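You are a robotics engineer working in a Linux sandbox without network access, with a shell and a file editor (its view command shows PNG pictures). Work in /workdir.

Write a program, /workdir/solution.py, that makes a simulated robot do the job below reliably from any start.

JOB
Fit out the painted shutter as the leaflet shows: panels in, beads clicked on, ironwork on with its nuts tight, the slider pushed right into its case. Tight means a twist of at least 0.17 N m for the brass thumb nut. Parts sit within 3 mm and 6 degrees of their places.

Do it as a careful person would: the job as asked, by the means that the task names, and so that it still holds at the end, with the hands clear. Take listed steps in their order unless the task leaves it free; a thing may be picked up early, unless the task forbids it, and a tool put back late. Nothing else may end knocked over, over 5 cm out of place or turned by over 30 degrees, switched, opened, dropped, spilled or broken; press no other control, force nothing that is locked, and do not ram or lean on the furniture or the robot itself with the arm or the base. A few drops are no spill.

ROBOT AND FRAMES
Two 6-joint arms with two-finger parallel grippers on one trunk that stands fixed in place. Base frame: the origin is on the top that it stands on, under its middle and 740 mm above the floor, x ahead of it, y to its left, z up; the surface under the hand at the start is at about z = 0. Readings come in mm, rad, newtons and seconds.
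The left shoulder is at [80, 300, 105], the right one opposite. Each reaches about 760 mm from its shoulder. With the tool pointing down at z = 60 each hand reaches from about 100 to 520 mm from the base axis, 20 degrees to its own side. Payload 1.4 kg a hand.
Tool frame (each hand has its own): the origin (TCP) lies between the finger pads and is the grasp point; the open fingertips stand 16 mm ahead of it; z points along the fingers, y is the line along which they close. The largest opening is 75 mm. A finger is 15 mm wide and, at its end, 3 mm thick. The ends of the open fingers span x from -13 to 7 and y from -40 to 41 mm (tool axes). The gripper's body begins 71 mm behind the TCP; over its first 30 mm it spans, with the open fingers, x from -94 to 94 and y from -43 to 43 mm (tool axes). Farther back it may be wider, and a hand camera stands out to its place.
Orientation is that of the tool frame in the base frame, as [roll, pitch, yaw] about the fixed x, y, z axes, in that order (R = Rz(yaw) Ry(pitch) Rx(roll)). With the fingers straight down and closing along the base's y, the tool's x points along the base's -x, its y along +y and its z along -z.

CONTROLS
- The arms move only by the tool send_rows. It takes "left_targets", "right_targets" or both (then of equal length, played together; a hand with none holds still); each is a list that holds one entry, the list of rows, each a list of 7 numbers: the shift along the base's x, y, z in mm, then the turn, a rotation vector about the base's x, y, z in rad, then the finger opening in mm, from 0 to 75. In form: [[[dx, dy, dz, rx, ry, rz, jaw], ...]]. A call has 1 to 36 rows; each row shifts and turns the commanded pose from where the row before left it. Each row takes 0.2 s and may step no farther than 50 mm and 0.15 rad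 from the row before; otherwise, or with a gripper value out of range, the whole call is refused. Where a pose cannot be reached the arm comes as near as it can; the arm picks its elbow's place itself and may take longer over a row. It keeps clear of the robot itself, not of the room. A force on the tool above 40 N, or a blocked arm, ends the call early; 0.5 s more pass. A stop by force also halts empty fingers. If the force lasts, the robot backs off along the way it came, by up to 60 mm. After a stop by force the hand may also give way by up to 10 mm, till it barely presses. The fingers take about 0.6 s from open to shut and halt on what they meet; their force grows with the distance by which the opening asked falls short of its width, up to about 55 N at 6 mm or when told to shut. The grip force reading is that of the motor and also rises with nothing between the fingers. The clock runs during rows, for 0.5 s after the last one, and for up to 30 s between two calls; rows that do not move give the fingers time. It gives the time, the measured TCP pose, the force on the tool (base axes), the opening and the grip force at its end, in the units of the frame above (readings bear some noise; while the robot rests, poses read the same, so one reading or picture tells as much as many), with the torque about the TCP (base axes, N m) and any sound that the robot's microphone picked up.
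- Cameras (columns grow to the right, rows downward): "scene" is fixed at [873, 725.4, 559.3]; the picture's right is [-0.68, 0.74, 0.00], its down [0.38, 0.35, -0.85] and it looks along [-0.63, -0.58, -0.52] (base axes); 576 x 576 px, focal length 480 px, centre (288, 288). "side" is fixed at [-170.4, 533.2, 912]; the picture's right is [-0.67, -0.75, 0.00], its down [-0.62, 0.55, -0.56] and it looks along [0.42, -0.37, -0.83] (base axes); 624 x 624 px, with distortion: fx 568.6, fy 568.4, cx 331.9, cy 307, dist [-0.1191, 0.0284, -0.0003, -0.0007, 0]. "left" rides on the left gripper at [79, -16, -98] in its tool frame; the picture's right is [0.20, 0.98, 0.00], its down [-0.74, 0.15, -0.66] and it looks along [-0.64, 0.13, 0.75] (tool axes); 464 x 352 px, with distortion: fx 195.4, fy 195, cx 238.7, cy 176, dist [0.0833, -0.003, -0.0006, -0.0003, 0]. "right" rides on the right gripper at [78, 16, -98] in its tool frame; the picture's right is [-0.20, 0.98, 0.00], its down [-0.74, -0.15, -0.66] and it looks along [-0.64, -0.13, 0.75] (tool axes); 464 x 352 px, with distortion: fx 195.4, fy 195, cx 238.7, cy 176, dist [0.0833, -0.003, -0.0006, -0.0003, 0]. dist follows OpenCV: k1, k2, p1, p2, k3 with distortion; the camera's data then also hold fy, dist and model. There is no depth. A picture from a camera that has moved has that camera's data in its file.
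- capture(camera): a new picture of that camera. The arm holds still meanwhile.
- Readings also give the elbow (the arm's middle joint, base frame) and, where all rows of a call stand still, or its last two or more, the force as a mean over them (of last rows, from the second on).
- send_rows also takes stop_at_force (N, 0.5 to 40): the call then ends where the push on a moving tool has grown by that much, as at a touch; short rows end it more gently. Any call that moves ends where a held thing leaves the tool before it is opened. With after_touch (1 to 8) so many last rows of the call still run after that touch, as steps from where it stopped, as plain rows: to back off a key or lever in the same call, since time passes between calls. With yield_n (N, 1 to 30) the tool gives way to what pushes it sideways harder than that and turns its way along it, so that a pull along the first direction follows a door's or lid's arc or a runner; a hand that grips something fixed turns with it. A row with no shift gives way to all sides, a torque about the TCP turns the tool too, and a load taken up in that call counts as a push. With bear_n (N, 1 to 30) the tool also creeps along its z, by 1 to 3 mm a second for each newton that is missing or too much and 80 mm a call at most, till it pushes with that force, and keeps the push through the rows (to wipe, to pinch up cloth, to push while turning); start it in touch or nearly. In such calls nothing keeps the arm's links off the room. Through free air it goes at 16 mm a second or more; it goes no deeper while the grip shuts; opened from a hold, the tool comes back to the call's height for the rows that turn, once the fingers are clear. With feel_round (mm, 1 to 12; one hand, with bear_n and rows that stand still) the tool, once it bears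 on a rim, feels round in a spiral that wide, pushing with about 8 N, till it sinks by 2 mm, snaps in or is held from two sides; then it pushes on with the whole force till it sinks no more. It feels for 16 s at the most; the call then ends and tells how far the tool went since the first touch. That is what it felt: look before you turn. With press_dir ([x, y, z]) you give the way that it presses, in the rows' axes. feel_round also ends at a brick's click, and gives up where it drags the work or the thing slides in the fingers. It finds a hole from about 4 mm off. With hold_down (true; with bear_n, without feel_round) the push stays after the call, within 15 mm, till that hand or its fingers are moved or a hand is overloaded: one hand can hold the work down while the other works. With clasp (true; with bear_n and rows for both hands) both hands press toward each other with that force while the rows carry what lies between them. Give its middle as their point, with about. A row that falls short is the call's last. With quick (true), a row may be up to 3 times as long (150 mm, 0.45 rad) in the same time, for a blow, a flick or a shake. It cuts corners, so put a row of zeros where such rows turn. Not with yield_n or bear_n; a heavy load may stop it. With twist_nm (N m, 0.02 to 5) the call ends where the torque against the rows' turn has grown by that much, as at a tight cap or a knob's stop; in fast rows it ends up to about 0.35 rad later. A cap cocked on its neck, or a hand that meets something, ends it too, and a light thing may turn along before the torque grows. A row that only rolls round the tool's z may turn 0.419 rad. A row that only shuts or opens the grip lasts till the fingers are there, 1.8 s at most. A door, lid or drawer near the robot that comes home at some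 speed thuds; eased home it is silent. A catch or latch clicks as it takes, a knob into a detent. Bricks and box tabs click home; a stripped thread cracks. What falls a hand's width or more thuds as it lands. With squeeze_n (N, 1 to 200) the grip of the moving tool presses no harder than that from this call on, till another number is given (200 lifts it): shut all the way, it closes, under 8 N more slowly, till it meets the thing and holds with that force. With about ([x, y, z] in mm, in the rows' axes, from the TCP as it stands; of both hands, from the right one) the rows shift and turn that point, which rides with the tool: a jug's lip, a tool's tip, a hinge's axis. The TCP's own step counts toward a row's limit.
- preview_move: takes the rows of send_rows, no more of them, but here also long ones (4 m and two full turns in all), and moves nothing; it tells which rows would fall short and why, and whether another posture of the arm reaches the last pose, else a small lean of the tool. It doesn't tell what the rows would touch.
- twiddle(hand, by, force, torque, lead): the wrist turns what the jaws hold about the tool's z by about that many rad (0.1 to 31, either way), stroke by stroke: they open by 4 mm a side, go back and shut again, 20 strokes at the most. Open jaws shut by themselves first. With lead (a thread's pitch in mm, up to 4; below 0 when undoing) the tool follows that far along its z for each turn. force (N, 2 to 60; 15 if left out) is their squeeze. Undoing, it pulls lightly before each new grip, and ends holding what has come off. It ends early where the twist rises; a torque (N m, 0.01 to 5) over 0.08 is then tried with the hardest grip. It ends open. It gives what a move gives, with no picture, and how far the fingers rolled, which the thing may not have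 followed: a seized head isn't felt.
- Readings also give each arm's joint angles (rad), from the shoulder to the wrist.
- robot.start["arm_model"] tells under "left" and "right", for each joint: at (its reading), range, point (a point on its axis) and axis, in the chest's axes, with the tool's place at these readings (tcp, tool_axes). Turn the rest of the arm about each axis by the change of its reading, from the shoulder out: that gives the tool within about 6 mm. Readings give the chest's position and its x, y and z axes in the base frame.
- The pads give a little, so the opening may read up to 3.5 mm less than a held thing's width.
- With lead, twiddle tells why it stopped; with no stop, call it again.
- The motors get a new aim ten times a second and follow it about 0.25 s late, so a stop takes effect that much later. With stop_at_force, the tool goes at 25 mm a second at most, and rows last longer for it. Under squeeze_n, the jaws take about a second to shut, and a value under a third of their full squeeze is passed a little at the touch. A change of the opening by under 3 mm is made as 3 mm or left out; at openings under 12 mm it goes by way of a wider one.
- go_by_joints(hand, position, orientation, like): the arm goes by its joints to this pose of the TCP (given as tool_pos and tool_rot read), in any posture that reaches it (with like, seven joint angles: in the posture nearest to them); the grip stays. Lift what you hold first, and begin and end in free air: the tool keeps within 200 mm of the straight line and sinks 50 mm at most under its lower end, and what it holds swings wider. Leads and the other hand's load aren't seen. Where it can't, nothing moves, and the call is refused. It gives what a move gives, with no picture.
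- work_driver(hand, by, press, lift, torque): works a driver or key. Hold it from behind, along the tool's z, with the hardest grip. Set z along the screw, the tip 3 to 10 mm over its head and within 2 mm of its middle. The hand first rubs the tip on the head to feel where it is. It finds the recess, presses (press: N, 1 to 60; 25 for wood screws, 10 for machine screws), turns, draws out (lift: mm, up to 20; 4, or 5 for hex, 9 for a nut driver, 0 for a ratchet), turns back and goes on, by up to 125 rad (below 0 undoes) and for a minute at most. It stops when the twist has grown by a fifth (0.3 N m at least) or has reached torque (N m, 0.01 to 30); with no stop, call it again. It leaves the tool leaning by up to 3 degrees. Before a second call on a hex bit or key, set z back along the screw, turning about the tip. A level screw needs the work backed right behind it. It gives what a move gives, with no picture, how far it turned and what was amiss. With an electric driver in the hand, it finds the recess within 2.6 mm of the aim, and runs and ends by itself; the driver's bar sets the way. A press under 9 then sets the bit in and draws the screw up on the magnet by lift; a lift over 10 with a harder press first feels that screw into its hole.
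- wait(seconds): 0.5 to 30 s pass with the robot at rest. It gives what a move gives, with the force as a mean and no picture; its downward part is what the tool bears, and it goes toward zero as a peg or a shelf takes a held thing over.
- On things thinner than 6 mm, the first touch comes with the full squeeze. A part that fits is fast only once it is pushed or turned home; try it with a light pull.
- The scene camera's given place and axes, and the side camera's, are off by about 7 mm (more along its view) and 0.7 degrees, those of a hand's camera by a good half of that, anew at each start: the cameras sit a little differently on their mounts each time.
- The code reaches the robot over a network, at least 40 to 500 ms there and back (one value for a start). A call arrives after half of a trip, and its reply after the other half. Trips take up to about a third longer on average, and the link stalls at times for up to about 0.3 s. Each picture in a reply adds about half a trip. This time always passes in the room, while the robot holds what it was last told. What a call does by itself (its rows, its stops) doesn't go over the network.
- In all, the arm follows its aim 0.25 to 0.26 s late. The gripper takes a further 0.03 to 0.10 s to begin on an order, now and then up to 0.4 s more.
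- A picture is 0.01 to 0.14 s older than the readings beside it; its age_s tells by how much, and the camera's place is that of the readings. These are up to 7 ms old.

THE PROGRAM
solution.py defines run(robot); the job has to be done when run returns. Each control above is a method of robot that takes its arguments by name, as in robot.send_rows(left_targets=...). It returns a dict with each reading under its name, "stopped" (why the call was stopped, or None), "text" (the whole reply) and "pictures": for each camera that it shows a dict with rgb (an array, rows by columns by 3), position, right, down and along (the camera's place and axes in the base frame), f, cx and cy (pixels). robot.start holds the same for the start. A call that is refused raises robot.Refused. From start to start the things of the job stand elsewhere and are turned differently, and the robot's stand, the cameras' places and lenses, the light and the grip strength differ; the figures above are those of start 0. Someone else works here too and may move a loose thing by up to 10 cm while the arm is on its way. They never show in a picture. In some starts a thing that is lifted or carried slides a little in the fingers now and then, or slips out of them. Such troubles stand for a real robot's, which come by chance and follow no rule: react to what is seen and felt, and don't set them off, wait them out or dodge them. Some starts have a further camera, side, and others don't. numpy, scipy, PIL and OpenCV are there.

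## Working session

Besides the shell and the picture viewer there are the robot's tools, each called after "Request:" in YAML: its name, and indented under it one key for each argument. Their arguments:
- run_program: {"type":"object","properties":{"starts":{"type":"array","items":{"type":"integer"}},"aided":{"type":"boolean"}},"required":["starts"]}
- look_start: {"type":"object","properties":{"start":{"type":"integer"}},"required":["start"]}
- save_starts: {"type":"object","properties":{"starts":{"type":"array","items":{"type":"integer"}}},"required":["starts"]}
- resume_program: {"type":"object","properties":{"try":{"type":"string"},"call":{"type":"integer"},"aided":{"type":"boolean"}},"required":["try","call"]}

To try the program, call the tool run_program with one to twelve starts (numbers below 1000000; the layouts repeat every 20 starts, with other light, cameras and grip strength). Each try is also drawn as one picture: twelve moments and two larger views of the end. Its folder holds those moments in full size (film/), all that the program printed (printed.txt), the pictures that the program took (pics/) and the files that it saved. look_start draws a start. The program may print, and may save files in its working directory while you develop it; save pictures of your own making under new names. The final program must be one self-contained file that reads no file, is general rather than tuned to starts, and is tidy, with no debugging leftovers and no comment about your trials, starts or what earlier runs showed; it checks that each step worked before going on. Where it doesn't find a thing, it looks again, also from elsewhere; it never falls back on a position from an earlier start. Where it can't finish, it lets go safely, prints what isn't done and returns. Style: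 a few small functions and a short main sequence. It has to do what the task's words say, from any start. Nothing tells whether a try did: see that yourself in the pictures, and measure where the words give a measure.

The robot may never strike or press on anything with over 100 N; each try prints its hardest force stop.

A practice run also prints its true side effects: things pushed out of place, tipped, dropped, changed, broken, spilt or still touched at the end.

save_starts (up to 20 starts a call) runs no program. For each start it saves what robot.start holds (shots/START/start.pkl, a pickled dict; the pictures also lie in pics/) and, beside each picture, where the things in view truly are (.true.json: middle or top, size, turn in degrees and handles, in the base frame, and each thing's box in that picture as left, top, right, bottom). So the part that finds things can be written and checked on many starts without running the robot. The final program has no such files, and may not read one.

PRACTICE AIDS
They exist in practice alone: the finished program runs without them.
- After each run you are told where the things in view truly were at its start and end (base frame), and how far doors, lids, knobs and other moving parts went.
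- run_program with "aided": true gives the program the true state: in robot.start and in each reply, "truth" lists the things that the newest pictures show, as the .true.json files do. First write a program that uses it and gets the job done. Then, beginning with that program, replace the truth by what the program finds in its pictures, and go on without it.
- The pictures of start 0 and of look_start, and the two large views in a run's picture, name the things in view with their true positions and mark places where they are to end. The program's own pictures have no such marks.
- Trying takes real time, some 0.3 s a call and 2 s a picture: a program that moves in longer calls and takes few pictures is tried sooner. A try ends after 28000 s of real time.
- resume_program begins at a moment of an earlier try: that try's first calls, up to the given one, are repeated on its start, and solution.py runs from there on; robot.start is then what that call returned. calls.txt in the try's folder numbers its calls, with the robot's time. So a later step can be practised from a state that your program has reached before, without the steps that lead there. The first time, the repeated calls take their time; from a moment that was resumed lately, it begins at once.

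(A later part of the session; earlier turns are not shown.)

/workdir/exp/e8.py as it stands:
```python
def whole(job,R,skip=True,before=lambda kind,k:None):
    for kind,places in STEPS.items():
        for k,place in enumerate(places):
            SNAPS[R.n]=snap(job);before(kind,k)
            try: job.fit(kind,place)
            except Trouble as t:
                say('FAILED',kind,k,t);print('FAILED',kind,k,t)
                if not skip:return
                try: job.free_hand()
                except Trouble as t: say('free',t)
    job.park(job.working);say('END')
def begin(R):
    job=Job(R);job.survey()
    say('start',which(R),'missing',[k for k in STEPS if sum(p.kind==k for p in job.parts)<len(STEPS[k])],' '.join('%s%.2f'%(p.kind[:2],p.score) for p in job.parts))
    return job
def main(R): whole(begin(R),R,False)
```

```bash
cd /workdir && ls && wc -l src/*.py exp/e8.py && cat mk.sh && cat ed.py && cat src/a_model.py
```

```text
ba.py
cal.py
cl.py
col.py
dr.sh
ed.py
exp
fing.pkl
fing.py
geo.py
jt.py
kin0.py
lay.py
lg.py
link2log.py
mk.sh
mock.py
ns.py
off.py
ortho.py
pics
q.py
replay.py
rp.py
runs
shots
solution.py
src
st.py
start0
sy.sh
t1.py
t10.py
t11.py
t12.py
t13.py
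t14.py
t15.py
t16.py
t17.py
t18.py
t19.py
t2.py
t20.py
t21.py
t22.py
t23.py
t24.py
t3.py
t30.py
t31.py
t32.py
t33.py
t34.py
t35.py
t35b.py
t36.py
t37.py
t38.py
t39.py
t4.py
t40.py
t41.py
t42.py
t5.py
t6.py
t7.py
t8.py
t9.py
tmp
v
vw.py
  267 src/a_model.py
  426 src/b_vision.py
  297 src/c_arm.py
  196 src/d_plan.py
   73 src/dev.py
  489 src/e_job.py
   15 src/f_run.py
   92 src/vis0.py
   16 exp/e8.py
 1871 total
#!/bin/sh
cd /workdir; cat src/a_model.py src/b_vision.py src/c_arm.py $(ls src/d_*.py src/e_*.py 2>/dev/null) src/dev.py "$@" > solution.py && python -c "import solution"
def sub(path,old,new,count=1):
    s=open(path).read();assert s.count(old)>=1,(path,old);open(path,'w').write(s.replace(old,new,count))
A,B,C,D,J=['/workdir/src/'+n for n in('a_model.py','b_vision.py','c_arm.py','d_plan.py','e_job.py')]
"""Fits out the painted shutter: panels, beads, ironwork, nuts and slider.

All poses are 4 x 4 matrices in mm, in shutter axes: the origin lies on the bench under the shutter's
middle, x points toward the hinge side, z up. A part's own origin is the middle of its underside, with
x along its length. The hand cameras fit edge models of the shutter and the parts to each picture;
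every such fit also refines a model of the arm's errors.
"""
import copy
import itertools

import cv2
import numpy as np
from numpy.linalg import inv, norm
from scipy.ndimage import gaussian_filter, map_coordinates
from scipy.optimize import linprog
from scipy.spatial import ConvexHull
from scipy.spatial.transform import Rotation

# ---------------------------------------------------------------- poses


def shift(x, y, z):
    T = np.eye(4)
    T[:3, 3] = x, y, z
    return T


def turn(axis, angle):
    T, i, j = np.eye(4), (axis + 1) % 3, (axis + 2) % 3
    T[i, i] = T[j, j] = np.cos(angle)
    T[j, i], T[i, j] = np.sin(angle), -np.sin(angle)
    return T


def spot(x, y, z, degrees=0):
    return shift(x, y, z) @ turn(2, np.radians(degrees))


def from_vector(d):
    T = shift(*d[:3])
    T[:3, :3] = cv2.Rodrigues(np.array(d[3:], float))[0]
    return T


def to_vector(T):
    return np.r_[T[:3, 3], Rotation.from_matrix(T[:3, :3]).as_rotvec()]


def carry(T, points):
    return np.asarray(points) @ T[:3, :3].T + T[:3, 3]


def unit(v):
    return v / np.maximum(norm(v, axis=-1, keepdims=True), 1e-9)


def ramp(value, zero, one):
    return ((value - zero) / (one - zero)).clip(0, 1)


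def spread(mm, degrees):
    """Standard deviations of a pose, as six numbers."""
    return np.r_[np.broadcast_to(mm, 3), np.radians(np.broadcast_to(degrees, 3))]


def heading(T):
    return np.degrees(np.arctan2(T[1, 0], T[0, 0]))


def apart(A, B):
    """How far the origins of two poses, and points 50 mm from them, lie apart."""
    return norm(to_vector(inv(A) @ B) * (1, 1, 1, 50, 50, 50))


# ---------------------------------------------------------------- shapes

ANY, RED, PLY, TEAL, ORANGE, BLACK, BRASS, STEEL, BENCH = range(9)
# Weighted log brightness, log red / green and log blue / green of each material.
COLOURS = np.array([[2.05, .17, -.27], [1.98, .60, -.32], [2.20, .16, -.34], [2.18, -.40, -.03],
                    [2.02, .60, -.60], [1.72, .06, -.06], [1.95, .33, -1.2], [2.05, .08, -.10],
                    [2.05, .18, -.26]])
BOARD_RGB = np.array([157, 133, 92])
BOARD, TOP, PLATE = 9.0, 36.7, 3.0    # heights of the board, of the shutter's face and of an iron plate


def box(xs, ys, zs):
    return np.array(list(itertools.product(xs, ys, zs)), float)


def rod(a, b, radius, sides=16):
    axis = unit(np.subtract(b, a))
    u = unit(np.cross(axis, (0, 1, 0) if abs(axis[1]) < .9 else (1, 0, 0)))
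    t = np.arange(sides) * 2 * np.pi / sides
    ring = radius * (1 + 3.3 / sides ** 2) * (np.outer(np.cos(t), u) + np.outer(np.sin(t), np.cross(axis, u)))
    return np.vstack([ring + a, ring + b])


class Shape:
    """Convex solids, each (corners, material), and upright holes, each (x, y, radius), in its plate."""

    def __init__(self, solids, holes=()):
        self.solids, self.holes = solids, holes
        self.corners = np.vstack([corners for corners, _ in solids])
        self.materials = np.array([material for _, material in solids])
        planes, first, ends, faces = [], [], [], []
        for corners, _ in solids:
            hull = ConvexHull(corners)
            sides, face = np.unique(hull.equations.round(4) + 0., axis=0, return_inverse=True)
            first.append(sum(map(len, planes)))
            planes.append(sides)
            face = face.ravel() + first[-1]
            for (f, k), g in np.ndenumerate(hull.neighbors):
                if g > f and face[f] != face[g]:
                    ends.append(corners[np.delete(hull.simplices[f], k)])
                    faces.append((face[f], face[g]))
        self.planes, self.first = np.vstack(planes), np.array(first)
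        self.ends, self.faces = np.array(ends), np.array(faces)
        self.radius = norm(self.corners, axis=1).max()
        self.middle = (self.corners.min(0) + self.corners.max(0)) / 2
        skin = np.linspace(self.ends[:, 0], self.ends[:, 1], 15).reshape(-1, 3)
        self.skin = skin[np.unique((skin // 9).astype(int), axis=0, return_index=True)[1]]

    def hit(self, eye, rays):
        """Multiple of each ray at which it first meets the shape, and the material and the normal there."""
        slope = (rays @ self.planes[:, :3].T + 1e-12).astype(np.float32)
        t = -(self.planes[:, :3] @ eye + self.planes[:, 3]).astype(np.float32) / slope
        enter = np.maximum.reduceat(np.where(slope < 0, t, -1e9), self.first, 1)
        leave = np.minimum.reduceat(np.where(slope > 0, t, 1e9), self.first, 1)
        enter[(enter > leave) | (enter < 0)] = 1e9
        depth = enter.min(1)
        return depth, self.materials[enter.argmin(1)], self.planes[abs(t - depth[:, None]).argmin(1), :3]

    def distance(self, points):
        heights = (points @ self.planes[:, :3].T + self.planes[:, 3]).astype(np.float32)
        return np.maximum.reduceat(heights, self.first, 1).min(1)


STUDS = [(88.3, 125), (88.3, -125), (-93, 175), (-93, 15), (-93, -45)]
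PINS = [(88.3, 151), (88.3, 99), (88.3, -99), (88.3, -151), (-77, -165), (-109, -165)]


def shutter_shape():
    """The frame with its rebates, tongues, studs and pins, on its board on the bench."""
    solids = []
    for zs, x, y in (((TOP - 10, TOP), 46, 55.8), ((BOARD, TOP - 10), 37.4, 47.4)):
        solids += [(box((s * x, s * 125), (-200, 200), zs), RED) for s in (1, -1)]
        solids += [(box((-x, x), ys, zs), RED) for ys in ((-200, -85 - y), (y - 85, 85 - y), (85 + y, 200))]
    for middle, s in itertools.product((85, -85), (1, -1)):
        solids += [(box((s * 47.6, s * 52.4), (middle - 58.5, middle + 58.5), (TOP, TOP + 4.8)), PLY),
                   (box((-29.7, 29.7), (middle + s * 57.6, middle + s * 62.4), (TOP, TOP + 4.8)), PLY),
                   (box((s * 85, s * 137), (2 * middle, 2.5 * middle), (BOARD, BOARD + 10)), PLY)]
    solids += [(rod((x, y, TOP), (x, y, TOP + 13.5), 2.7, 8), STEEL) for x, y in STUDS]
    solids += [(rod((x, y, TOP), (x, y, TOP + 6.6), 2.1, 8), STEEL) for x, y in PINS]
    return Shape(solids + [(box((-149.7, 229.2), (-449, 449), (0, BOARD)), PLY),
                           (box((-900, 900), (-1500, 1500), (-50, 0)), BENCH)])


def bead_shape(length):
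    return Shape([(box((.4 - length / 2, length / 2 - .4), (-8.55, 8.55), (.6, 13.1)), TEAL)])


BOW = [(-57, 0, 6), (-40, 0, 25), (-20, 0, 36.8), (20, 0, 36.8), (40, 0, 25), (57, 0, 6)]
SHUTTER = shutter_shape()
SHAPES = {
    "panel": Shape([(box((-54.9, 54.9), (-45, 45), (1.2, 9.3)), ORANGE),
                    (box((-30, 30), (-20.2, 20.2), (9.3, 20.5)), ORANGE)]),
    "long bead": bead_shape(138),
    "short bead": bead_shape(80),
    "hinge": Shape([(box((-36, 36), (-37, 22), (0, PLATE)), BLACK), (box((-25, 25), (22, 29), (0, PLATE)), BLACK),
                    (rod((-25, 29.6, 7.6), (25, 29.6, 7.6), 7.3), BLACK)],
                   [(0, -14.8, 3.6), (26, -14.8, 3), (-26, -14.8, 3)]),
    "case": Shape([(box((-84, 84), (-22, 22), (0, 3.4)), BLACK),
                   (box((-29, 84), (-8.6, 8.6), (3.4, 18)), BLACK)],
                  [(-69, 0, 3.7), (51, 16, 3.1), (51, -16, 3.1)]),
    "handle": Shape([(box((s * 52, s * 95), (-13, 13), (0, PLATE)), BLACK) for s in (1, -1)]
                    + [(rod(a, b, 5.1, 12), BLACK) for a, b in zip(BOW, BOW[1:])],
                    [(80, 0, 3.6), (-80, 0, 3.6)]),
    "nut": Shape([(rod((0, 0, 8), (0, 0, 19.6), 11.7, 24), BRASS), (rod((0, 0, 0), (0, 0, 8), 7.5), BRASS),
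                  (rod((0, 0, -.1), (0, 0, 19.7), 2.7, 12), ANY)]),
    "slider": Shape([(box((-62, 62), (-5, 5), (0, 10)), STEEL),
                     (np.vstack([rod((-41.5, 0, 20.7), (-41.5, 0, 31), 7.8),
                                 rod((-41.5, 0, 31), (-41.5, 0, 33.6), 5.2)]), BRASS)]),
}
# The leaflet's steps, in order: each kind of part with its places.
STEPS = {
    "panel": [spot(0, y, TOP - 10, 90) for y in (85, -85)],
    "long bead": [spot(x, y, TOP, 90) for y in (85, -85) for x in (50, -50)],
    "short bead": [spot(0, y, TOP) for y in (-145, -25, 25, 145)],
    "hinge": [spot(103.1, y, TOP, -90) for y in (-125, 125)],
    "case": [spot(-93, -114, TOP, -90)],
    "handle": [spot(-93, 95, TOP, -90)],
    "nut": [spot(x, y, TOP + PLATE) for x, y in STUDS],
    "slider": [spot(-93, -150, TOP + 3.8, -90)],
}
UP, OUTSIDE = np.array([0., 0, 1]), np.array([0., -1, 0])
# For each kind: the side it comes from, how far from its place it first meets something, and how far when it is in.
ENTRIES = {"panel": (UP, 11, 0), "long bead": (UP, 5, 0), "short bead": (UP, 13.5, 0), "hinge": (UP, 13.5, 0),
           "case": (UP, 13.5, 0), "handle": (UP, 13.5, 0), "nut": (UP, 10.5, 4.2), "slider": (OUTSIDE, 110.5, 0)}
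TWO_WAY = ("panel", "long bead", "short bead", "handle", "nut")    # alike after half a turn
# The stances in which parts may lie besides upright, as degrees of roll about their x.
ROLLS = {"long bead": (90, -90, 180), "short bead": (90, -90, 180), "handle": (102,), "nut": (62, 90, 180),
         "slider": (82, -82)}


def rolled(kind, degrees):
    return shift(*SHAPES[kind].middle) @ turn(0, np.radians(degrees)) @ shift(*-SHAPES[kind].middle)


def laid(kind, roll):
    """A part's pose when it is rolled so and touches the level 0."""
    corners = SHAPES[kind].corners
    return shift(0, 0, corners[:, 2].min() - carry(rolled(kind, roll), corners)[:, 2].min()) @ rolled(kind, roll)


def stance(kind, pose):
    """The roll of the stance that is nearest to a pose."""
    return max((0, *ROLLS.get(kind, ())), key=lambda roll: (pose @ rolled(kind, -roll))[2, 2])


def variants(kind, pose):
    """The poses in which a part is the same as in this one."""
    turns = range(0, 360, 20) if kind == "nut" else (0, 180) if kind in TWO_WAY else [0]
    return [pose @ spot(0, 0, 0, degrees) for degrees in turns]


def nearest_alike(kind, pose, other):
    """Of the poses that look like this one, the nearest to another.

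    A bead's groove is too faint to see; where all else is even, the bead is taken to have tipped outward.
    """
    alike = variants(kind, pose) + (variants(kind, pose @ rolled(kind, 180)) if "bead" in kind else [])
    return max(alike, key=lambda p: np.trace(p[:3, :3].T @ other[:3, :3]) + .3 * p[:2, 2] @ unit(p[:2, 3]))


def way_to_go(kind, pose, place):
    """How far a part is from its place along its way in; infinite where it is off that way."""
    out, miss = ENTRIES[kind][0], (pose - place)[:3, 3]
    askew = min(norm(to_vector(inv(p) @ pose)[3:]) for p in variants(kind, place))
    return miss @ out if norm(np.cross(miss, out)) < 4.5 and askew < .25 else np.inf


def entered(kind, pose, place):
    return way_to_go(kind, pose, place) < ENTRIES[kind][1] - 2


class Trouble(Exception):
    """A step did not work out."""


class Part:
    """A part where it is believed to be; a held part's pose is relative to the tool."""

    def __init__(self, kind, pose, score=0.):
        self.kind, self.shape, self.pose, self.score = kind, SHAPES[kind], pose, score
        self.fitted = self.whole = self.sure = self.studied = False

    def middle(self):
        return carry(self.pose, self.shape.middle)

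    def level(self):
        return (self.pose @ rolled(self.kind, -stance(self.kind, self.pose)))[2, 2] > np.cos(.04)

    def overlaps(self, other):
        return any(p.shape.distance(carry(inv(p.pose) @ q.pose, .7 * q.shape.skin + .3 * q.shape.middle)).min() < 0
                   for p, q in ((self, other), (other, self)))
```

```bash
cd /workdir && cat src/c_arm.py src/d_plan.py
```

```text
# ---------------------------------------------------------------- arms

DOWN = np.diag([-1., 1, -1, 1])                        # the tool with its fingers straight down
FLANGE = shift(-44, 0, -166.25) @ DOWN                 # the tool as seen from the wrist
LOW = np.array([-2.4, -1.5, -1.0, -3.05, -1.5, -2.04])
HIGH = np.array([2.4, 2.0, 1.45, -.05, 1.5, 2.04])
# The left hand's finger outlines as its camera sees them, each from its root outside over the tip to the inside.
FINGERS = np.array([[[5.3, -25.7, -59.5], [5.4, -25.6, -54.7], [5.3, -8.1, -12.7], [4.9, -3.5, 14.1],
                     [4.6, -.8, 16.3], [-11.4, -.4, 9.3], [-50.5, -2.8, -35.5]],
                    [[3.3, 24.5, -65.6], [5.0, 22.6, -49.4], [5.3, 6.9, -12.4], [5.1, 2.0, 15.3],
                     [3.9, 0, 16.0], [-6.6, -1.5, 12.4], [-49.4, 1.7, -32.4]]])
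# Errors of an arm: its foot, joint zeros, sag, the tool's seat, and what holds near the last look alone.
ERRORS = np.r_[spread((20, 20, 5), (1, 1, 3.5)), np.radians([2.5] * 4 + [5] + [.8] * 5), spread(1, .3), spread(.8, .2)]
LOCAL = slice(22, 28)


def forward(a):
    """The tool's pose, from the arm's foot, at joint angles a."""
    return (turn(2, a[0]) @ shift(20, 0, 105) @ turn(1, a[1]) @ shift(0, 0, 264) @ turn(1, a[2]) @ shift(245, 0, 60)
            @ turn(1, a[3]) @ shift(0, 0, -74) @ turn(0, a[4]) @ turn(2, a[5]) @ FLANGE)


def inverse(tool):
    """Joint angles for tool poses given from the arm's foot; out of reach the elbow is past its limit."""
    x, y, up, _ = np.moveaxis(tool @ inv(FLANGE), (-2, -1), (0, 1))
    swing, forearm = np.arctan2(y[3], x[3]), np.hypot(245, 60)
    out, aside = np.cos(swing) * x + np.sin(swing) * y, np.cos(swing) * y - np.sin(swing) * x
    pitch = np.arctan2(out[2], up[2])
    r, z = out[3] - 20 + 74 * np.sin(pitch), up[3] - 105 + 74 * np.cos(pitch)
    bend = np.arccos(np.clip((r * r + z * z - 264 ** 2 - forearm ** 2) / (2 * 264 * forearm), -1, 1))
    shoulder = np.arctan2(r, z) - np.arctan2(forearm * np.sin(bend), 264 + forearm * np.cos(bend))
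    elbow = bend - np.arctan2(245, 60)
    return np.stack([swing, shoulder, elbow, pitch - shoulder - elbow, -np.arcsin(np.clip(aside[2], -1, 1)),
                     np.arctan2(aside[0], aside[1])], -1)


TUCKED = inverse(shift(270, 0, 200) @ turn(1, -.26) @ DOWN)


def slack(a):
    """How far, in rad, joint angles are from their nearest limit."""
    return np.minimum(a - LOW, HIGH - a).min(-1)


def stretch(a):
    """From 0 to 1: how near the arm is to being straight, where its model no longer holds well."""
    return ramp(a[..., 2], -.55, -.95)


def joint_path(corners, step=.12):
    """Joint angles in even steps from the first corner through the others."""
    path = []
    for a, b in zip(corners, corners[1:]):
        count = int(max(np.abs(b - a).max() / step, norm(forward(a)[:3, 3] - forward(b)[:3, 3]) / (290 * step))) + 1
        path += [a + (b - a) * (k + 1) / count for k in range(count)]
    return path


def routes(start, goal):
    """Ways for the tool from one pose to another: straight, then level at several heights, then more and more drawn in."""
    a, b = inverse(start), inverse(goal)
    straight = [start, *map(forward, joint_path([a, b]))]
    for lift in (None, 0, 12, 25):
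        heights = np.linspace(start[2, 3], goal[2, 3], len(straight))
        route = [shift(0, 0, (z if lift is None else heights.max() + lift) - T[2, 3]) @ T for z, T in zip(heights, straight)]
        if slack(inverse(np.array(route))).min() > 0:
            yield route[1:] if lift is None else route + [goal]
    for tuck in (0, .1, .2, .35, .6, 1):
        corners = [a, *(end + tuck * (TUCKED - end) * (0, 1, 1, 1, 1, 0) for end in (a, b)), b]
        yield list(map(forward, joint_path(corners)))


def between(A, B, t):
    T = shift(*(A[:3, 3] + t * (B[:3, 3] - A[:3, 3])))
    T[:3, :3] = A[:3, :3] @ from_vector(t * to_vector(inv(A) @ B))[:3, :3]
    return T


def rows_through(poses, jaw):
    return [[*map(float, B[:3, 3] - A[:3, 3]), *map(float, to_vector(B @ inv(A))[3:].round(9)), jaw]
            for A, B in zip(poses, poses[1:])]


class Arm:
    """One arm with its hand camera. Its methods take and give true poses, in shutter axes."""

    def __init__(self, robot, name, sounds):
        self.robot, self.name, self.sounds, self.side = robot, name, sounds, 1 if name == "left" else -1
        self.foot = shift(60, 300 * self.side, 0)           # in the robot's axes
        self.stand = self.foot                              # in shutter axes, once the shutter is found
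        self.errors, self.doubt = np.zeros(len(ERRORS)), np.diag(ERRORS ** 2)
        self.reply, self.jaw = robot.start, 75.
        self.held = self.grasp = self.taken = None          # the part in the hand, the grip and its first pose there
        self.lost = None                                    # the kind and the last pose of a part that slipped out
        self.shunned, self.previewed = [], {}               # tool poses that went wrong, and those asked about
        self.looked_from, self.gains = self.reading(), 1
        self.mount = self.given_mount = inv(self.foot @ self.reading()) @ View(robot.start["pictures"][name]).pose

    def read(self, what):
        return self.reply[f"{self.name}_{what}"]

    def reading(self):
        T = shift(*self.read("tool_pos"))
        T[:3, :3] = Rotation.from_euler("xyz", self.read("tool_rot")).as_matrix()
        return inv(self.foot) @ T

    def true(self, reading, errors=None):
        """Where the tool is when it reads so."""
        e, a = self.errors if errors is None else errors, inverse(reading)
        upper, fore, hand = np.sin(a[1]), np.cos(a[1] + a[2]), np.sin(a[1:4].sum())
        sag = [0, e[11] * upper + e[12] * fore, e[13] * fore, e[14] * hand, e[15] * np.sin(a[4]), 0]
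        bent = forward(a + np.r_[0, e[6:11]] + sag) @ inv(forward(a)) @ reading
        return self.stand @ from_vector(e[:6]) @ bent @ from_vector(e[16:22] + e[LOCAL])

    def tool(self):
        return self.true(self.reading())

    def aim(self, goal):
        """The reading at which the tool is at the goal."""
        reading = inv(self.stand @ from_vector(self.errors[:6])) @ goal
        for _ in range(3):
            reading = reading @ inv(self.true(reading)) @ goal
        return reading

    def call(self, control, **arguments):
        try:
            self.reply = getattr(self.robot, control)(**arguments)
        except self.robot.Refused as refusal:
            raise Trouble(f"a move was refused: {refusal}")
        self.sounds.add(str(self.reply.get("heard", "")))
        if self.held and self.read("gripper_width") < self.grasp.width - 6:
            self.held, self.lost = None, (self.held.kind, self.tool() @ self.held.pose)
            raise Trouble("it slipped out of the fingers")
        return self.reply

    def play(self, readings, jaw=None, rest=0, origin=None, **options):
        """Moves on through these readings, from the present one unless told otherwise. Returns why it stopped early."""
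        self.jaw = self.jaw if jaw is None else float(min(jaw, 75))
        poses = [self.reading() if origin is None else origin]
        for goal in readings:
            step, start = to_vector(inv(poses[-1]) @ goal), poses[-1]
            count = int(max(norm(step[:3]) / 40, norm(step[3:]) / (.4 if options.get("quick") else .14))) + 1
            poses += [between(start, goal, (k + 1) / count) for k in range(count)]
        rows = rows_through(poses + poses[-1:] * rest, self.jaw)
        for first in range(0, len(rows), 36):
            if self.call("send_rows", **{self.name + "_targets": [rows[first:first + 36]]}, **options)["stopped"]:
                break
        return self.reply["stopped"]

    def angles(self, goals):
        """Roughly, the joint readings at which the tool is at the goals."""
        return inverse(inv(self.stand @ from_vector(self.errors[:6])) @ goals) - np.r_[0, self.errors[6:11]]

    def reaches(self, goal):
        """Whether the arm gets to a goal without meeting itself. Near the arms' feet, the robot is asked."""
        out, key = (goal - self.stand)[:2, 3], tuple(np.rint(goal[:3] * (30, 30, 30, .3)).flat)
        if min(norm(out), norm(out + (0, 600 * self.side))) < 215 and key not in self.previewed:
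            end = inverse(self.aim(shift(*-4 * unit(out), 0) @ goal))
            path = joint_path([inverse(self.reading()), np.r_[end[0], TUCKED[1:5], end[5]], end], .35)
            rows = rows_through([self.reading(), *map(forward, path)], 75.)
            self.previewed[key] = "every row is in reach" in self.robot.preview_move(**{self.name + "_targets": [rows]})
        return self.previewed.get(key, True)

    def give_up(self, goal, why):
        """Ends a step, and has the planner prefer another tool pose next time."""
        self.shunned.append(goal)
        raise Trouble(why)

    def leaned(self, goal):
        """The goal, leaned outward as little as brings it within reach."""
        x, y = goal[:2, 3] - self.stand[:2, 3]
        pivot = spot(*goal[:3, 3], np.degrees(np.arctan2(y, x)))
        choices = np.array([pivot @ turn(1, -lean) @ inv(pivot) @ goal for lean in np.arange(0, .9, .02)])
        return choices[slack(self.angles(choices)).clip(max=.03).argmax()]

    def move(self, goal, **options):
        return self.play([self.aim(goal)], **options)

    def grip(self, opening):
        self.play([], opening, rest=1)
        return self.read("gripper_width")

    def press(self, way, newtons, **options):
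        """Bears on something in a direction."""
        way = unit((self.aim(shift(*10 * way) @ self.tool()) - self.reading())[:3, 3])
        self.play([], rest=6, bear_n=newtons, press_dir=way.tolist(), **options)

    def settle(self, goal, within=.7, tries=5, **options):
        """Creeps up to a goal in free air, against the joints' friction."""
        for _ in range(tries):
            if apart(self.tool(), goal) < within or self.move(goal, rest=1, **options):
                break

    def fingers(self, width):
        return (FINGERS + np.array([[[0, -width / 2, 0]], [[0, width / 2, 0]]])) * (1, self.side, 1)

    def capture(self):
        """A picture that knows the arm's reading and the hand's opening."""
        view = View(self.robot.capture(camera=self.name)["pictures"][self.name])
        view.rgb *= self.gains
        view.reading, view.width = inv(self.foot) @ view.pose @ inv(self.given_mount), self.read("gripper_width")
        return view

    def mask_hand(self, view):
        hand = np.zeros(view.free.shape, np.uint8)
        for u in view.pixels(carry(inv(self.mount), self.fingers(view.width))):
            cv2.fillPoly(hand, [np.rint(np.vstack([u, (u[-1, 0], 400), (u[0, 0], 400)])).astype(np.int32)], 1)
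        hand[int(u[-1, 1]) - 15:] = 1
        view.free &= cv2.dilate(hand, np.ones((7, 7))) == 0

    def calibrate_mount(self, views):
        """Finds the camera's true place on the hand from the open fingers' outlines."""
        ends = self.fingers(75)
        edge = np.repeat(range(6), (6, 25, 14, 1, 4, 25))
        t = np.concatenate([(np.arange(n) + .5) / n for n in np.bincount(edge)])[:, None]
        points = (ends[:, edge] * (1 - t) + ends[:, edge + 1] * t).reshape(-1, 3)
        tangents = ((ends[:, edge + 1] - ends[:, edge]) * np.array([-1, 1])[:, None, None] * self.side).reshape(-1, 3)
        sides, prior = np.tile((ANY, BLACK), (len(points), 1)), np.diag(spread((3, 3, 6), .4) ** -2)

        def seen(d):
            back = inv(self.given_mount @ from_vector(d))
            return carry(back, points), *views[0].normals(carry(back, points), tangents @ back[:3, :3].T)

        def contrast(d):
            there, normal, _ = seen(d)
            pixels = views[0].pixels(there) + np.array([-3, 3])[:, None, None] * normal
            return sum(-np.diff(tint(view.colours(pixels))[..., 0], axis=0).clip(-.2, 0).mean() for view in views)

        d = max((np.r_[xyz, 0, 0, 0.] for xyz in box(range(-9, 10, 3), range(-9, 10, 3), range(-20, 21, 4))), key=contrast)
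        for reach in (8, 6, 4, 3, 2, 2):
            there, normal, moves = seen(d)
            jacobian, H, g = -np.c_[moves, np.cross(there, moves)], prior.copy(), -prior @ d
            for view in views:
                offset, merit = find_edges(view, view.pixels(there), normal, sides, reach)
                weight = 4 / len(views) * merit / (1 + (4 * offset / reach) ** 2)
                H += jacobian.T @ (jacobian * weight[:, None])
                g += jacobian.T @ (weight * offset)
            d = d + np.linalg.solve(H, g)
        self.mount = self.given_mount @ from_vector(d)

    def expect(self, view):
        """Sets the view's pose by the arm's model; what was local to the last look fades with distance."""
        keep = .9 * np.exp(-norm(to_vector(inv(self.looked_from) @ view.reading) * (1, 1, 1, 200, 200, 200)) / 60)
        far, last = stretch(inverse(view.reading)), self.errors[LOCAL]
        fresh = np.diag(ERRORS[LOCAL] * (1 + 7 * far * bool(self.held))) ** 2 + far * np.outer(last, last)
        self.errors[LOCAL] *= keep
        self.doubt[LOCAL] *= keep
        self.doubt[:, LOCAL] *= keep
        self.doubt[LOCAL, LOCAL] += fresh * (1 - keep ** 2)
        self.looked_from = view.reading
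        view.pose = self.true(view.reading) @ self.mount
        return view.pose

    def learn(self, view, parts, rough=False):
        """Fits a view and folds the camera pose that it shows into the arm's errors, as a Kalman filter.

        While the model is still rough, the fit starts from many poses. Returns how well the view fits.
        """
        expected = self.expect(view)
        jacobian = np.array([to_vector(inv(expected) @ self.true(view.reading, self.errors + d) @ self.mount)
                             for d in np.eye(len(ERRORS)) * 1e-5]).T / 1e-5
        before, starts, fits = jacobian @ self.doubt @ jacobian.T, [expected], []
        rough = bool(rough or np.trace(self.doubt[LOCAL, LOCAL]) > 12)
        if rough:
            starts += [inv(shutter_match([view], (0, 0), 330, range(-14, 15, 2))) @ expected]
            starts += [start @ from_vector(d) for d in np.random.default_rng(0).multivariate_normal(np.zeros(6), before, 8)
                       for start in starts]
        for view.pose in starts:
            after, agreement = fit_camera(view, expected, before, parts, (14, 10, 7) * rough + (8, 5, 3, 2, 2))
            miss = to_vector(inv(expected) @ view.pose)
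            fits.append((agreement - .06 * bool(fits) - miss @ inv(before) @ miss / 400, after, view.pose))
            if fits[-1][0] > .62:
                break
        agreement, after, view.pose = max(fits, key=lambda fit: fit[0])
        gain, errors = self.doubt @ jacobian.T @ inv(before), self.errors
        for _ in range(3):
            miss = to_vector(inv(self.true(view.reading) @ self.mount) @ view.pose)
            self.errors = errors + gain @ (miss + jacobian @ (self.errors - errors))
        self.doubt = self.doubt - gain @ (before - after) @ gain.T
        return agreement

    def calibrate(self, views, order):
        """Fits the arm's model afresh to views of the shutter, taken in this order. Tells whether they agree."""
        self.errors, self.doubt = np.zeros(len(ERRORS)), np.diag(ERRORS ** 2)
        self.calibrate_mount(views)
        for view in views:
            self.mask_hand(view)
        agreements = [self.learn(views[k], [], rough=True) for k in order]
        say(" ".join("%.2f" % a for a in agreements), self.errors[:3], np.degrees(self.errors[3:11]), 100 * white_balance(views))
        if min(agreements[:2]) < .5:
            return False
        self.gains = white_balance(views)
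        for view in views:
            view.rgb *= self.gains
        return True


# ---------------------------------------------------------------- planning

# The leaflet on its stand behind the board, and the wall at the bench's end.
ROOM = Shape([(np.vstack([box((240, 440), (-245, 245), [0]), box([340], (-245, 245), [290])]), ANY),
              (box((-900, 900), (-900, -765), (0, 900)), ANY)])
# The arms' feet and the camera mast, in the robot's axes.
TRUNK = Shape([(rod((60, y, 0), (60, y, 170), 48), ANY) for y in (300, -300)]
              + [(box((25, 97), (y - 102, y + 102), (0, 8)), ANY) for y in (300, -300)]
              + [(rod((0, 0, 0), (0, 0, 55), 55), ANY), (rod((0, 0, 0), (0, 0, 600), 25), ANY)])

RELAY = 2.5      # the cost of setting a part down on its way
SLIDE = 122      # how far outside its place the slider starts
# A part that is let go this many degrees from a stance topples into it.
LEAN = {"long bead": 30, "short bead": 30, "handle": 28, "nut": 14, "slider": 13}


class Grip:
    """A way to hold a part: the pads' place, the tool's turn and tilt when the part is rolled so, and the width held.

    A makeshift grip serves to move a part, but not to fit it.
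    """

    def __init__(self, point, roll, degrees, tilt, width, cost, makeshift):
        self.makeshift = makeshift
        self.pose = (shift(*point) @ turn(0, -np.radians(roll)) @ spot(0, 0, 0, degrees) @ turn(1, -np.radians(tilt))
                     @ DOWN @ shift(0, 0, -9))
        self.width, self.opening, self.cost = width, width + 12, cost + (tilt / (50 if roll else 30)) ** 2


def grips(point, turns, width, cost=0., tilts=range(-20, 41, 5), roll=0, makeshift=False):
    return [Grip(point, roll, degrees, tilt, width, cost, makeshift) for degrees in turns for tilt in tilts]


ALONG, ACROSS, WIDE = (0, 180), (90, 270), range(-45, 46, 5)
# A bead that lies on its side or its back is taken by the very fingertips, to be toppled.
BEAD_HOLDS = ((0, 10.5, 18, 0), (9.5, 7, 14, 90), (-9.5, 7, 14, -90), (0, -1, 18, 180))
BEAD_GRIPS = sum((grips((0, y, z), ALONG, width, roll=roll)
                  + sum((grips((x, y, z), ALONG, width, 1, range(-45, 46, 15), roll, True) for x in (-26, 26)), [])
                  for y, z, width, roll in BEAD_HOLDS), [])
GRIPS = {"panel": grips((0, 0, 20), ALONG, 40) + grips((0, 0, 20), ACROSS, 60, .3),
         "long bead": BEAD_GRIPS,
         "short bead": BEAD_GRIPS,
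         "hinge": grips((0, 29.6, 12), ALONG, 15) + grips((0, 29.6, 11), ACROSS, 51, .3),
         "case": grips((5, 0, 14), ALONG, 17),
         "handle": (grips((0, 0, 33), ALONG, 10) + grips((28, 0, 30), ALONG, 10, 1) + grips((-28, 0, 30), ALONG, 10, 1)
                    + grips((0, 3, 36.3), ALONG, 10, roll=102)),
         "nut": (grips((0, 0, 15), range(0, 360, 20), 24, tilts=(0, 10, 20, 30))
                 + grips((0, 1, 13.8), ACROSS, 24, tilts=WIDE, roll=90)
                 + grips((0, 0, 9), ACROSS, 24, tilts=WIDE, roll=180)
                 + grips((0, 0, 9), (0, 30, 60, 120, 150, 180, 210, 240, 300, 330), 24, tilts=[0], roll=180)),
         "slider": (grips((-41.5, 0, 28), range(0, 360, 30), 15.5, tilts=(0, 10, 20, 30))
                    + grips((-41.5, 2, 26.5), ACROSS, 15.5, tilts=WIDE, roll=82)
                    + grips((-41.5, -2, 26.5), ACROSS, 15.5, tilts=WIDE, roll=-82))}


# A finger at several heights z of the tool: how far it reaches back along x, and how thick it is.
SECTIONS = ((13, -6, 3), (7, -12, 4.5), (0, -20, 6), (-12, -31, 8), (-30, -48, 15), (-52, -55, 25))
FINGER = Shape([(np.vstack([box((5, back), (0, thick), [z]) for z, back, thick in some]), BLACK)
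                for some in (SECTIONS[:4], SECTIONS[3:])])


def hand_points(opening):
    """Points (x, y, z, radius) that cover the fingers, the hand, its camera and the wrist, in tool axes."""
    points = [(x, s * (opening / 2 + t), z, 0) for z, back, thick in SECTIONS for x in np.linspace(5, back, 3)
              for t in (0, thick) for s in (1, -1)]
    points += [(x, y, -83, 13) for x in np.linspace(opening / 3 - 108, 0, 4) for y in (-40, 0, 40)]
    return np.array(points + [(79, 16, -98, 20), (79, -16, -98, 20), (-44, 0, -130, 45)])


def clearance(arm, tool, opening, parts, load=None):
    """Least distance of the hand, the wrist and a part in the hand from all else."""
    hand = hand_points(opening)
    wrist = tool @ inv(FLANGE) @ turn(2, -arm.angles(tool)[5])
    points = np.vstack([carry(tool, hand[:, :3]), carry(wrist, [(55, 0, 0), (0, 0, 74)])])
    radii = np.r_[hand[:, 3], 50, 50]
    if load:
        points = np.vstack([points, carry(tool @ load.pose, load.shape.skin)])
        radii = np.r_[radii, np.zeros(len(load.shape.skin))]
    things = [(SHUTTER, np.eye(4)), (ROOM, np.eye(4)), (TRUNK, arm.stand @ inv(arm.foot))]
    near = [(p.shape, p.pose) for p in parts if norm(p.pose[:3, 3] - tool[:3, 3]) < p.shape.radius + 130]
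    gaps = [(shape.distance(carry(inv(pose), points)) - radii).min() for shape, pose in things + near]
    if near:
        x, y, z = carry(inv(tool), np.vstack([carry(pose, shape.skin) for shape, pose in near])).T
        gaps.append(FINGER.distance(np.c_[x, abs(y) - opening / 2, z]).min())
    return min(gaps)


def reach_cost(arm, tools):
    """0 where tool poses, and those a little above them, are well within reach; more toward its limits."""
    there, above = arm.angles(tools), arm.angles(shift(0, 0, 20) @ tools)
    spare = np.minimum(slack(there), slack(above))
    return np.where(spare > .015, 2 * ramp(spare, .15, .015) ** 2 + 5 * stretch(above), np.inf)


def room_cost(arm, tool, grip, parts):
    gap = clearance(arm, shift(0, 0, 6) @ tool, grip.opening, parts)
    cost = 4 * ramp(gap, 6, 0) + 20 * ramp(gap, 0, -10) + 2 * sum(apart(tool, bad) < 12 for bad in arm.shunned)
    return cost if arm.reaches(tool) else np.inf


def cheapest(choices, extra):
    """The least (cost, choice) of such pairs after a dearer reckoning adds extra(*choice) to each."""
    best = np.inf, None
    for cost, choice in sorted(choices, key=lambda pair: pair[0]):
        if cost >= best[0]:
            break
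        best = min(best, (cost + extra(*choice), choice), key=lambda pair: pair[0])
    return best


def stroke(arm, place, parts):
    """The longest run of tool poses, turning clockwise, along which a hand can turn a nut on its stud."""
    radial = np.degrees(np.arctan2(*(place - arm.stand)[1::-1, 3]))
    runs = [[]]
    for degrees in range(140, -141, -7):
        upright = spot(*place[:3, 3], radial + degrees) @ shift(0, 0, 3) @ GRIPS["nut"][0].pose
        tool = arm.leaned(upright)
        if (apart(tool, upright) < 3.5 and slack(arm.angles(tool)) > .02 and stretch(arm.angles(tool)) < .3
                and clearance(arm, tool, 34, parts) > 1 and arm.reaches(tool)):
            runs[-1].append(tool)
        else:
            runs.append([])
    return max(runs, key=len)


def transfer(arms, kind, source, places, parts, final=False):
    """The cheapest way (cost, (arm, grip, pose)) for one hand to bring a part from a pose to one of some places."""
    steep = -.2 if not final else -.99 if kind == "nut" else -.7
    ways = [g for g in GRIPS[kind] if source[2] @ g.pose[:, 2] < -.65 and abs(source[2] @ g.pose[:, 1]) < .5
            and places[0][2] @ g.pose[:, 2] < steep and not (final and g.makeshift)]
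    poses, choices = np.array([g.pose for g in ways]), []
    for arm in arms if ways else []:
        take = reach_cost(arm, source @ poses) + [g.cost for g in ways]
        if take.min() == np.inf:
            continue
        run = stroke(arm, places[0], parts) if final and kind == "nut" else []
        for pose in places:
            cost = take + reach_cost(arm, pose @ poses)
            if final and kind == "slider":
                cost += reach_cost(arm, pose @ shift(SLIDE, 0, 0) @ poses)
            if final and kind == "nut":    # it goes on early in a stroke, and the longer that is the better
                step = (pose @ poses)[:, :3, 1] @ np.array([t[:3, 1] for t in run]).reshape(-1, 3).T
                cost += np.where(step > .997, 14 / (len(run) - np.arange(len(run))), np.inf).min(1, initial=np.inf)
            choices += [(c, (arm, g, pose)) for c, g in zip(cost, ways) if c < np.inf]
    return cheapest(choices, lambda arm, g, pose: sum(room_cost(arm, p @ g.pose, g, parts) for p in (source, pose)))


def free_spots(arms, kind, roll, parts, margin=2):
    """Level places, clear of all else and away from the arms' feet, where a part can lie in a stance."""
    corners = carry(laid(kind, roll), SHAPES[kind].corners)
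    low, high = corners.min(0) - margin, corners.max(0) + margin
    sole = box(*(np.linspace(low[i], high[i], int((high[i] - low[i]) / 7) + 2) for i in (0, 1)), [3])
    things = [(p.shape, p.pose) for p in parts] + [(TRUNK, arms[0].stand @ inv(arms[0].foot))]
    for x, y in itertools.product((-215, -185, -90, 0, 90, 180), range(-400, 401, 40)):
        if min(norm(arm.stand[:2, 3] - (x, y)) for arm in arms) < 190:
            continue
        z = ground(np.array([[x, y, 0.]]))[0]
        for degrees in [0] if kind == "nut" else range(0, 180, 45):
            above = carry(spot(x, y, z, degrees), sole)
            if (SHUTTER.distance(above - (0, 0, 4)).max() < 0 and SHUTTER.distance(above).min() > 1.5
                    and all(thing.distance(carry(inv(there), np.vstack([above, above + 24 * UP]))).min() > 12
                            for thing, there in things)):
                yield from (spot(x, y, z, degrees + more) for more in range(0, 360, 45 if kind == "nut" else 180))


def toppling(kind, roll):
    """The next stance on the way to upright, and the roll at which the part is let go to fall into it."""
    toward = 90 if roll == 180 else 0
    return toward, toward + np.sign(roll) * LEAN.get(kind, 0)


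def plan(arms, part, place, parts):
    """The next move (cost, (arm, grip, pose)) for a part: to its place, or first to a spot on the way there."""
    kind, roll, others = part.kind, stance(part.kind, part.pose), [p for p in parts if p is not part]

    def onward(ground_pose, lying):
        source = ground_pose @ laid(kind, lying)
        if lying:
            return RELAY + transfer(arms, kind, source, [ground_pose @ laid(kind, toppling(kind, lying)[1])], others)[0]
        return transfer(arms, kind, source, variants(kind, place), others, True)[0]

    if entered(kind, part.pose, place):
        return transfer(arms, kind, part.pose, [min(variants(kind, place), key=lambda p: apart(p, part.pose))], others, True)
    best = transfer(arms, kind, part.pose, variants(kind, place), others, True)
    for lying, held_at, enough in [(*toppling(kind, roll), RELAY)] + [(roll, roll, 20)] * bool(roll):
        moves = []
        for pose in free_spots(arms, kind, lying, others, 8 if roll else 2) if best[0] > enough else []:
            cost, move = transfer(arms, kind, part.pose, [pose @ laid(kind, held_at)], others)
            way = sum(norm((pose - end)[:2, 3]) for end in (part.pose, place))
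            moves.append((cost + RELAY + way / 1000, (move, pose)))
        cost, choice = cheapest(moves, lambda _, pose: onward(pose, lying))
        if cost < best[0]:
            best = cost, choice[0]
    return best
```

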